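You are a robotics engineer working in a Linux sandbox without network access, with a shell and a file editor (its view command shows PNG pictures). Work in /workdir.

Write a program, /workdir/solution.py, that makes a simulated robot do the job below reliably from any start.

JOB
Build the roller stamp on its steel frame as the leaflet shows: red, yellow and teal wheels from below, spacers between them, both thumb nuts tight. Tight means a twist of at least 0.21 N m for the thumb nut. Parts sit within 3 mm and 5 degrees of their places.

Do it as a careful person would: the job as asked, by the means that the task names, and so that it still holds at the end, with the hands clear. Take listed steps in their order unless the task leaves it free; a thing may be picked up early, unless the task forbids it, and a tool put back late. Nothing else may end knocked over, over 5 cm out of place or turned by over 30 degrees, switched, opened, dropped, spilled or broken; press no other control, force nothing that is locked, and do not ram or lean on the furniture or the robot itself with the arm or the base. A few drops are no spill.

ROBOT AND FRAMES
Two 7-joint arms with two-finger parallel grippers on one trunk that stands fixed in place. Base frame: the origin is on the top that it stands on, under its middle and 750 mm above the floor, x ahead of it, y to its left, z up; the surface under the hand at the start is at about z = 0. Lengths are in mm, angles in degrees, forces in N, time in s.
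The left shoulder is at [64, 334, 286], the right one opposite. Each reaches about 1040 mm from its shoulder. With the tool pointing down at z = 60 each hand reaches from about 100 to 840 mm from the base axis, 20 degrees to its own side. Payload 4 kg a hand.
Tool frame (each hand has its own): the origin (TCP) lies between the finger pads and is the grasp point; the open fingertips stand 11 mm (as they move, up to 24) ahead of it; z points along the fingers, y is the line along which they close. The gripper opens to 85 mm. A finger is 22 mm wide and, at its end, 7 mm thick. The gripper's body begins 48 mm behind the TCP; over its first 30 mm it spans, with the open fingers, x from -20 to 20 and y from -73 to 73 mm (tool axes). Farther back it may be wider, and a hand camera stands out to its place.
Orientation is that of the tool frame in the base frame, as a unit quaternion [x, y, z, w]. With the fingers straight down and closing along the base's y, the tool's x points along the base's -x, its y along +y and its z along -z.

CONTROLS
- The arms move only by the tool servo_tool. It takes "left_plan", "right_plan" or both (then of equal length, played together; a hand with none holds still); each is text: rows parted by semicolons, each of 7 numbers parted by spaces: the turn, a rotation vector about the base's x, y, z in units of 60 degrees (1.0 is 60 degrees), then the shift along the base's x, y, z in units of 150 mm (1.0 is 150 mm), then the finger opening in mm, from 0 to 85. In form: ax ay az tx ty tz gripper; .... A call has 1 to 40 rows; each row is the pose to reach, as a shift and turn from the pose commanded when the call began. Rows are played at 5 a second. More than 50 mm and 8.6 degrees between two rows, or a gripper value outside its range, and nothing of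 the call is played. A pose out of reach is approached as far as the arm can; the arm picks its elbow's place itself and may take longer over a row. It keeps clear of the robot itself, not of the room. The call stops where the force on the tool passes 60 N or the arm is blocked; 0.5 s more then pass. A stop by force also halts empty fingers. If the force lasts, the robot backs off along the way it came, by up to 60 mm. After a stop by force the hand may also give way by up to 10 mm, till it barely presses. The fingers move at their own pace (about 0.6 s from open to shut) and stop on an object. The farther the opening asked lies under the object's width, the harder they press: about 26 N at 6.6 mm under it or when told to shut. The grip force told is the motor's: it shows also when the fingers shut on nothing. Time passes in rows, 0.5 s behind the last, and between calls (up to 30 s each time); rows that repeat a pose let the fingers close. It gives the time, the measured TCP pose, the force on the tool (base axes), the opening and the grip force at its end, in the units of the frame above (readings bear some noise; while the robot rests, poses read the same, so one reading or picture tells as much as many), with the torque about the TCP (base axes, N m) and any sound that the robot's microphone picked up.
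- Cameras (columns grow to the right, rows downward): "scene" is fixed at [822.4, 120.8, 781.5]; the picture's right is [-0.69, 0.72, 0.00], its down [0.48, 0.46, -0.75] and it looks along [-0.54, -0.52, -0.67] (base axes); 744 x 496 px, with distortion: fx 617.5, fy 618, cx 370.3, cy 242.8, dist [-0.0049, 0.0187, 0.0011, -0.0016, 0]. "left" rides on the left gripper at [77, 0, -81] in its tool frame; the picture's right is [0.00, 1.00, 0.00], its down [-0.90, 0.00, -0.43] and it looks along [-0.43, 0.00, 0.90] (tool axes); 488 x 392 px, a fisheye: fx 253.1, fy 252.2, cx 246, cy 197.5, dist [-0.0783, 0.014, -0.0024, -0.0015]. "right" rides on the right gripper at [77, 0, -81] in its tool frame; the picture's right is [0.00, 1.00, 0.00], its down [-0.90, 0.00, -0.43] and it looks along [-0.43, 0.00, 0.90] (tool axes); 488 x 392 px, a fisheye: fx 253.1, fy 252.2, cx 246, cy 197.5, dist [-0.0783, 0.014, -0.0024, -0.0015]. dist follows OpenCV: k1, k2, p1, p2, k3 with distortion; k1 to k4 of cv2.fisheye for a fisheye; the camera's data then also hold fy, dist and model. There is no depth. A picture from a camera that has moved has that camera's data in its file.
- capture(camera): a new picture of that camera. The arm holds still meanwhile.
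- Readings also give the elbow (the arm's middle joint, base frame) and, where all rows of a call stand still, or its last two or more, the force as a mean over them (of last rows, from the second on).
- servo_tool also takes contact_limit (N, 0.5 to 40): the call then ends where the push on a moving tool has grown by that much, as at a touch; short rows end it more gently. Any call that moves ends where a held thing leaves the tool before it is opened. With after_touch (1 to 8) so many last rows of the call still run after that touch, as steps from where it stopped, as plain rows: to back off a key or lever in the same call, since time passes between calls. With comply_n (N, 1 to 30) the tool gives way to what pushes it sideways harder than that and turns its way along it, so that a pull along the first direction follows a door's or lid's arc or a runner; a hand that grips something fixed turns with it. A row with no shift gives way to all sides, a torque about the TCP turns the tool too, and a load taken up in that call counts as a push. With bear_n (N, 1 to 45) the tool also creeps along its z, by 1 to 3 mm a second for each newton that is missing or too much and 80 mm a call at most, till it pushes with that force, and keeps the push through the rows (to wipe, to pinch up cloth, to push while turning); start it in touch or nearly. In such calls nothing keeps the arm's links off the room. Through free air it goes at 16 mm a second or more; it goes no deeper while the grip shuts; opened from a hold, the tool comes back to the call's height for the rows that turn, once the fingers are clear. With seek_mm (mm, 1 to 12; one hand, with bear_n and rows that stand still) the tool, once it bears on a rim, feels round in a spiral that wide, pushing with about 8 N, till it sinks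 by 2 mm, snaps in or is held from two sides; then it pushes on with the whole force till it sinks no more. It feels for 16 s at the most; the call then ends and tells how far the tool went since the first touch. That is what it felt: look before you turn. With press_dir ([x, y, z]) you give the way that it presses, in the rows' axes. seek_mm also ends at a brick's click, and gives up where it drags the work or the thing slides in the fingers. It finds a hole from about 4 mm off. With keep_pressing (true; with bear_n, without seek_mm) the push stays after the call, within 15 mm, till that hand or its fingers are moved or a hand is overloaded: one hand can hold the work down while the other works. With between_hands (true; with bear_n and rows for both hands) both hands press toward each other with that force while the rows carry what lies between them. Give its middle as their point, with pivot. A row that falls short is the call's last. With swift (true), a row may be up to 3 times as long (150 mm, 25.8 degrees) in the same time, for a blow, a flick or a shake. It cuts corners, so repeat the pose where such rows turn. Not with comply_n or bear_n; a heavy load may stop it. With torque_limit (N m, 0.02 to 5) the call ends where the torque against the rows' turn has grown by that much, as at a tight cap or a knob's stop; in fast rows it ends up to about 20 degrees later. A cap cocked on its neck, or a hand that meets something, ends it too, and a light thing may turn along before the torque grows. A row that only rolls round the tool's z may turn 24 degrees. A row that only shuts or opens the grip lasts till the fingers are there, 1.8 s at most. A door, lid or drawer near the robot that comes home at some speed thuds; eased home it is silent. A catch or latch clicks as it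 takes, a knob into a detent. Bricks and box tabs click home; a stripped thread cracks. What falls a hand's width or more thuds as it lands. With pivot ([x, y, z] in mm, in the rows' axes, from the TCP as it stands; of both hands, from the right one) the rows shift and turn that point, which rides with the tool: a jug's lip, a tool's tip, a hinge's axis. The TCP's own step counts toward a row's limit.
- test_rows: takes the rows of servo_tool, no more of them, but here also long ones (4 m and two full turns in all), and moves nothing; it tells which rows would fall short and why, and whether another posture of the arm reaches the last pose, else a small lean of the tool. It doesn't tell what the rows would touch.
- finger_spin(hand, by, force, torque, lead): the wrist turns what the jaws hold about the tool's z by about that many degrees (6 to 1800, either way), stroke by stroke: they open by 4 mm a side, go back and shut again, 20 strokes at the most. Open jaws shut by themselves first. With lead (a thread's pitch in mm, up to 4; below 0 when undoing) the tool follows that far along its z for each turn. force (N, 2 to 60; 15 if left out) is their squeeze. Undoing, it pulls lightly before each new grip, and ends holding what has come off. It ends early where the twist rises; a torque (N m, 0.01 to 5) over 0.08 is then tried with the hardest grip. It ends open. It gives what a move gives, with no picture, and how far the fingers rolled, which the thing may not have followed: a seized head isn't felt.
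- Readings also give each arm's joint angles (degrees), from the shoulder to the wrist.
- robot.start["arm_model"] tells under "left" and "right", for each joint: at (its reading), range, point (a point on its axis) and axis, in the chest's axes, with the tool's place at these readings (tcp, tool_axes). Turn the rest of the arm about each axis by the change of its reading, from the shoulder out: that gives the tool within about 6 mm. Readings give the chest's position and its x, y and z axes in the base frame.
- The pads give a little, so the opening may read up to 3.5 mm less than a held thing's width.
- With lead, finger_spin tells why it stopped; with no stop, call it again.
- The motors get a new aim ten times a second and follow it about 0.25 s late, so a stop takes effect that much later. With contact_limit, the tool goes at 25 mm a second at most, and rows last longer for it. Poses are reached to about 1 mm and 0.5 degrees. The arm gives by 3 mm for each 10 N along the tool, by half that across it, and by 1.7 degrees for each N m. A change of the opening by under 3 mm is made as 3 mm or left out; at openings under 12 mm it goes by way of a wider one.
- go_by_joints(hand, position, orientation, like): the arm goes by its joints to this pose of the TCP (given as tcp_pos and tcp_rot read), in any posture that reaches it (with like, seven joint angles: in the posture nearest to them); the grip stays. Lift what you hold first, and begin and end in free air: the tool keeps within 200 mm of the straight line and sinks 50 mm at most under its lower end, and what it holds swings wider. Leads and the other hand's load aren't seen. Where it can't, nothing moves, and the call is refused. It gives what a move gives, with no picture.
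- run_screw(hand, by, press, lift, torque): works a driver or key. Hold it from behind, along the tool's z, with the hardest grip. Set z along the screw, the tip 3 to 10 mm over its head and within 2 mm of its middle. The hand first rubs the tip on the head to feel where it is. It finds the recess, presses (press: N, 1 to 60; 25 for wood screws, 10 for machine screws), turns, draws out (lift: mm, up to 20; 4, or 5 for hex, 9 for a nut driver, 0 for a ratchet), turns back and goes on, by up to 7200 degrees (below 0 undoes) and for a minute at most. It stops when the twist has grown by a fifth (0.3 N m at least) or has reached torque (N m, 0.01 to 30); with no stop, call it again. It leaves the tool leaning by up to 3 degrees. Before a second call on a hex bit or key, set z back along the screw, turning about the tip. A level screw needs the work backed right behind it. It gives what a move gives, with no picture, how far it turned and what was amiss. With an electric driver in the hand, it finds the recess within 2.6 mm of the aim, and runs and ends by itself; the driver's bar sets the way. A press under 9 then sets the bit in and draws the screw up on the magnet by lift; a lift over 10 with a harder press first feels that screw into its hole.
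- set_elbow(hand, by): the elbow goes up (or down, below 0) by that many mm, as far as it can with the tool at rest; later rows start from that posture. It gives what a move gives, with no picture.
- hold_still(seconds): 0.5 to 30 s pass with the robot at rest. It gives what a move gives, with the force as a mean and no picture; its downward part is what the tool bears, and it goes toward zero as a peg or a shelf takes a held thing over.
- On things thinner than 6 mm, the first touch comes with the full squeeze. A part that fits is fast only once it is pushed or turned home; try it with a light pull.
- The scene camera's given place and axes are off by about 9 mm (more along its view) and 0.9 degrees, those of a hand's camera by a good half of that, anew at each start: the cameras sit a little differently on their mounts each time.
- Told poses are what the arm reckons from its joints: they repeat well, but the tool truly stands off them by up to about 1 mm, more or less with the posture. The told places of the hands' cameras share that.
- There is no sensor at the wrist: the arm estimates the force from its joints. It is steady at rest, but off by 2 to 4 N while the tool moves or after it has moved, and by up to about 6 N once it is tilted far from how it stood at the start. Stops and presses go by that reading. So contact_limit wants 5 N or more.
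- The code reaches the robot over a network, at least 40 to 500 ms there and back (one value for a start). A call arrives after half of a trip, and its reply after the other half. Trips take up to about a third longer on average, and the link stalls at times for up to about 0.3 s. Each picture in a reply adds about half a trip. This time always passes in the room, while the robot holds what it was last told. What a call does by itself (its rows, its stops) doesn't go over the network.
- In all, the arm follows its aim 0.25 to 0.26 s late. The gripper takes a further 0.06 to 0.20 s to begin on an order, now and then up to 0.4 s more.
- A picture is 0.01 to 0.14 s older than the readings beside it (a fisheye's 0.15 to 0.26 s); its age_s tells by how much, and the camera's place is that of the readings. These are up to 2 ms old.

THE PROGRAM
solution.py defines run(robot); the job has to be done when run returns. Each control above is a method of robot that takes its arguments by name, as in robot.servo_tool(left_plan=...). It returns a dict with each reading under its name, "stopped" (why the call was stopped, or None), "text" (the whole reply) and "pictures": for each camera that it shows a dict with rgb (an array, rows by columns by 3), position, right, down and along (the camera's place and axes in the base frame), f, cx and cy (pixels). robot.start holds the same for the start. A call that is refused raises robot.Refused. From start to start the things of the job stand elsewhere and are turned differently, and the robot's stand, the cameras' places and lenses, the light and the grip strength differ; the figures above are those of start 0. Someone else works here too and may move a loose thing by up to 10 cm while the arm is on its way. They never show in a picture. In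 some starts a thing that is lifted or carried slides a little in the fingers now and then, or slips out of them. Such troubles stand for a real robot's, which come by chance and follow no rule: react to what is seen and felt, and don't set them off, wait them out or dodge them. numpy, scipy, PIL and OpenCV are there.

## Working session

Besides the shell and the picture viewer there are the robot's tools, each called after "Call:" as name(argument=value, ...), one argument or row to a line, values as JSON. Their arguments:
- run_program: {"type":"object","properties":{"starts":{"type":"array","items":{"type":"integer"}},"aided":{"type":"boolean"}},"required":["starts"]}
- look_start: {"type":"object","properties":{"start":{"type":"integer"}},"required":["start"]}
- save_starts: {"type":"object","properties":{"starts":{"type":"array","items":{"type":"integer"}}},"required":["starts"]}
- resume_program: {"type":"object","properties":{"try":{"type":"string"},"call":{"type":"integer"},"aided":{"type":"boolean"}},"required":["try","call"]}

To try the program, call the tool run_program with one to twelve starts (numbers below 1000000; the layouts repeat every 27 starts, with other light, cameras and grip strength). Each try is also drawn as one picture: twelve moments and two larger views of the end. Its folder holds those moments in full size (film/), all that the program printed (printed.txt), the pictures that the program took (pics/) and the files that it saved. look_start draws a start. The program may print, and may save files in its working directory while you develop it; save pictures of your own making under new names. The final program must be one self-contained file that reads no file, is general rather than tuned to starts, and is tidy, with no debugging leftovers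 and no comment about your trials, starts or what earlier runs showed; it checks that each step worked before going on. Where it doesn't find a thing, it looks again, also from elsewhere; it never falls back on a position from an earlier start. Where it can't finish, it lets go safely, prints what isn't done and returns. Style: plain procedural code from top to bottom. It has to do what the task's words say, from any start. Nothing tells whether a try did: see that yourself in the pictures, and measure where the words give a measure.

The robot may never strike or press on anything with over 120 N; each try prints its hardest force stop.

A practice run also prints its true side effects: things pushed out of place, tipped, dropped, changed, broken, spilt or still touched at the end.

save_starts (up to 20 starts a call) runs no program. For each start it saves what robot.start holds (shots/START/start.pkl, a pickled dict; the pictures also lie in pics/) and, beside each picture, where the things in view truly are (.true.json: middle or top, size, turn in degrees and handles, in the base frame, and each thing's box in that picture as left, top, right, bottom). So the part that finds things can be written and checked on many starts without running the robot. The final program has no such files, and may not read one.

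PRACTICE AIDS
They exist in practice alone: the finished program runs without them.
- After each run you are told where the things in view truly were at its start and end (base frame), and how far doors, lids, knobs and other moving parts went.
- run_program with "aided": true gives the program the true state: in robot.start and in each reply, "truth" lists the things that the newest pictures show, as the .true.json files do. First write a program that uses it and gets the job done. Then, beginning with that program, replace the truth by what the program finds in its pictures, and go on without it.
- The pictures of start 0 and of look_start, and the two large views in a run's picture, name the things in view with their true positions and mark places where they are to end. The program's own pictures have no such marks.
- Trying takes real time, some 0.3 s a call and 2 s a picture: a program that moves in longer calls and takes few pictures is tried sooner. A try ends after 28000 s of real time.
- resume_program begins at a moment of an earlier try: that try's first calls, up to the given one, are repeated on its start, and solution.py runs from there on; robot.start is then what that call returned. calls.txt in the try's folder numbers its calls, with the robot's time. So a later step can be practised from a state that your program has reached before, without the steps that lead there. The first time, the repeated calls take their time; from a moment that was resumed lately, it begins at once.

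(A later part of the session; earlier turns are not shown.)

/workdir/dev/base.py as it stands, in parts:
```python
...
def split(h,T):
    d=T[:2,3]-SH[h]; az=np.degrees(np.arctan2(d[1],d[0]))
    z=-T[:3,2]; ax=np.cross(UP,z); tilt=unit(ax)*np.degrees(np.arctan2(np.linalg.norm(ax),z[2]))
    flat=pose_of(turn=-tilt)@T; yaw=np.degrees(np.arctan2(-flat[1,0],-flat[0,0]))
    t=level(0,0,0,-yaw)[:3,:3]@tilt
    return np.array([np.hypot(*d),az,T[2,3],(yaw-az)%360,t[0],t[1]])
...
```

View /workdir/dev/m1.png

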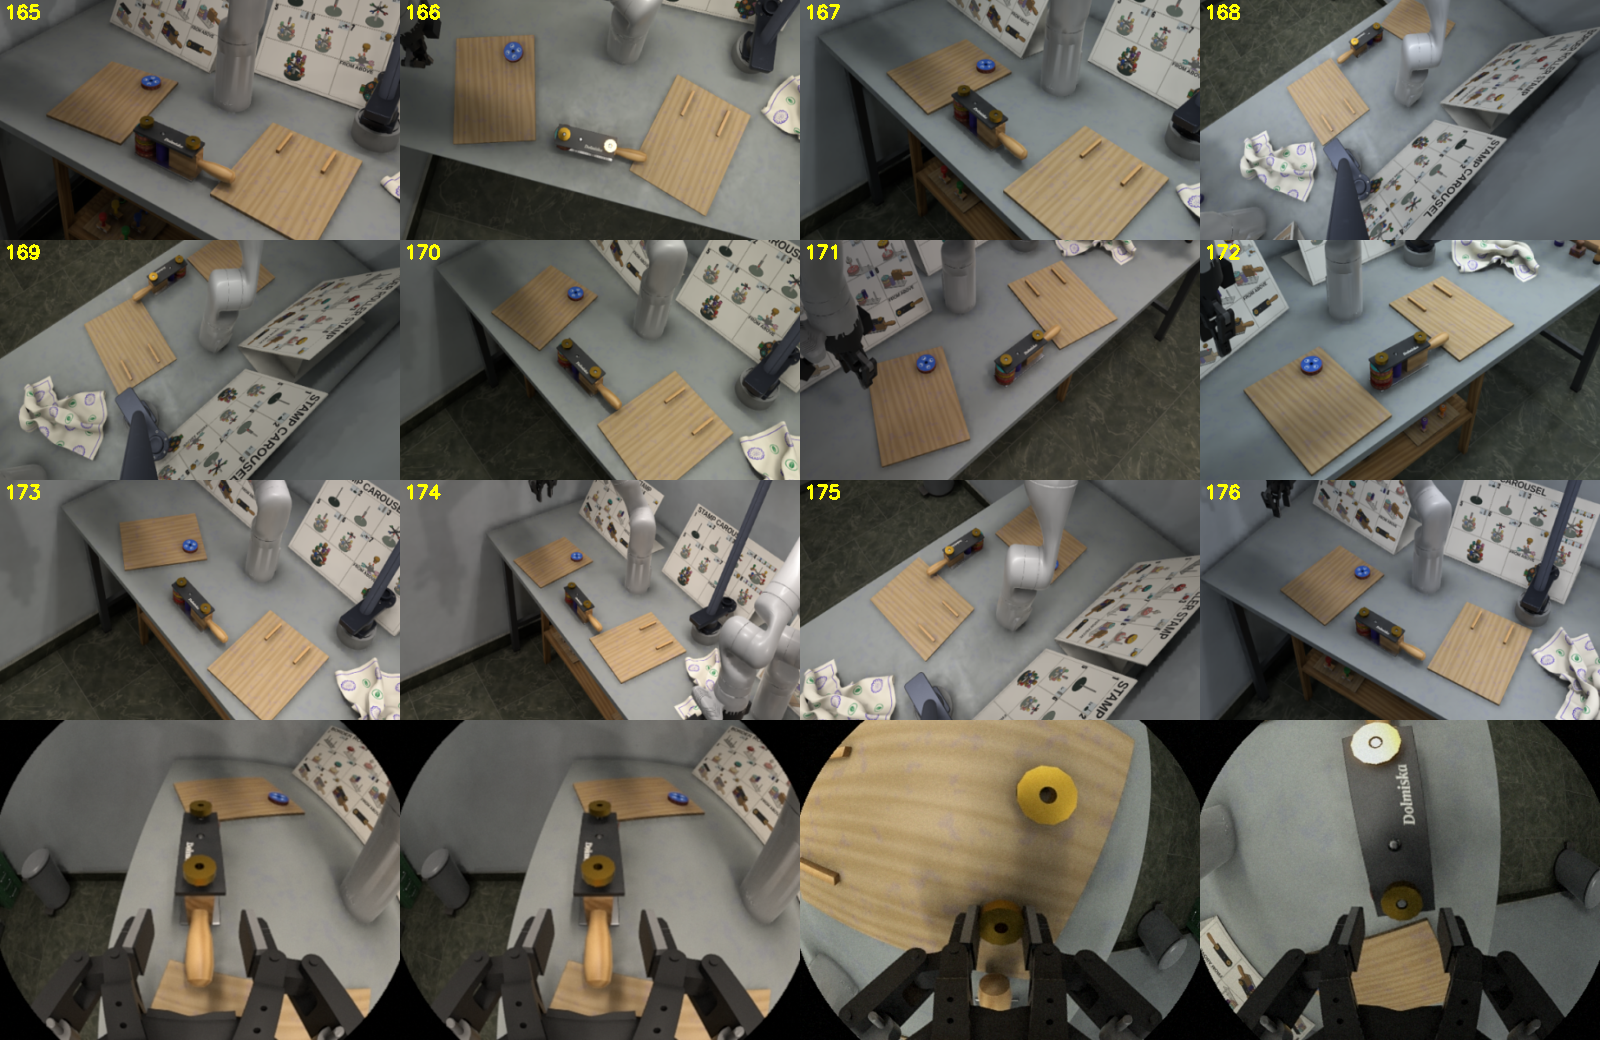

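```bash
cd /workdir; python3 - <<'E'
import glob,cv2,numpy as np
d='runs/060_start166'
caps=[float(l.split()[1]) for l in open(d+'/calls.txt') if l.split()[-1]=='capture']
ps=sorted([p for p in glob.glob(d+'/pics/*.png') if '/000_' not in p],key=lambda p:int(p.split('/')[-1].split('_')[0]))
ims=[]
for t in (355,385,400,425):
    k=int(np.argmin(np.abs(np.array(caps)-t))); im=cv2.resize(cv2.imread(ps[k]),(390,314)); cv2.putText(im,'%d s'%caps[k],(4,18),0,0.6,(0,255,255),2); ims.append(im)
cv2.imwrite('dev/m1.png',np.hstack(ims))
E
```

```text
(no output)
```

View /workdir/dev/m1.png

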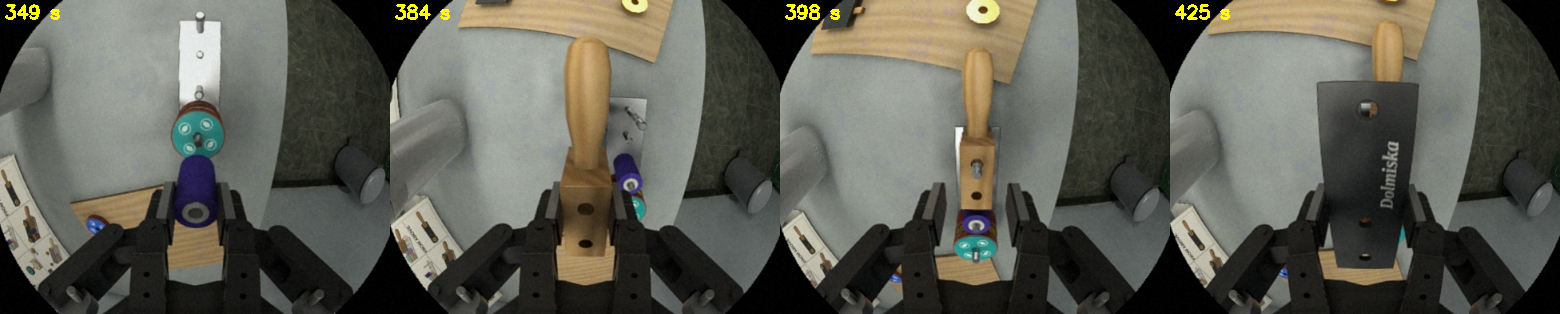

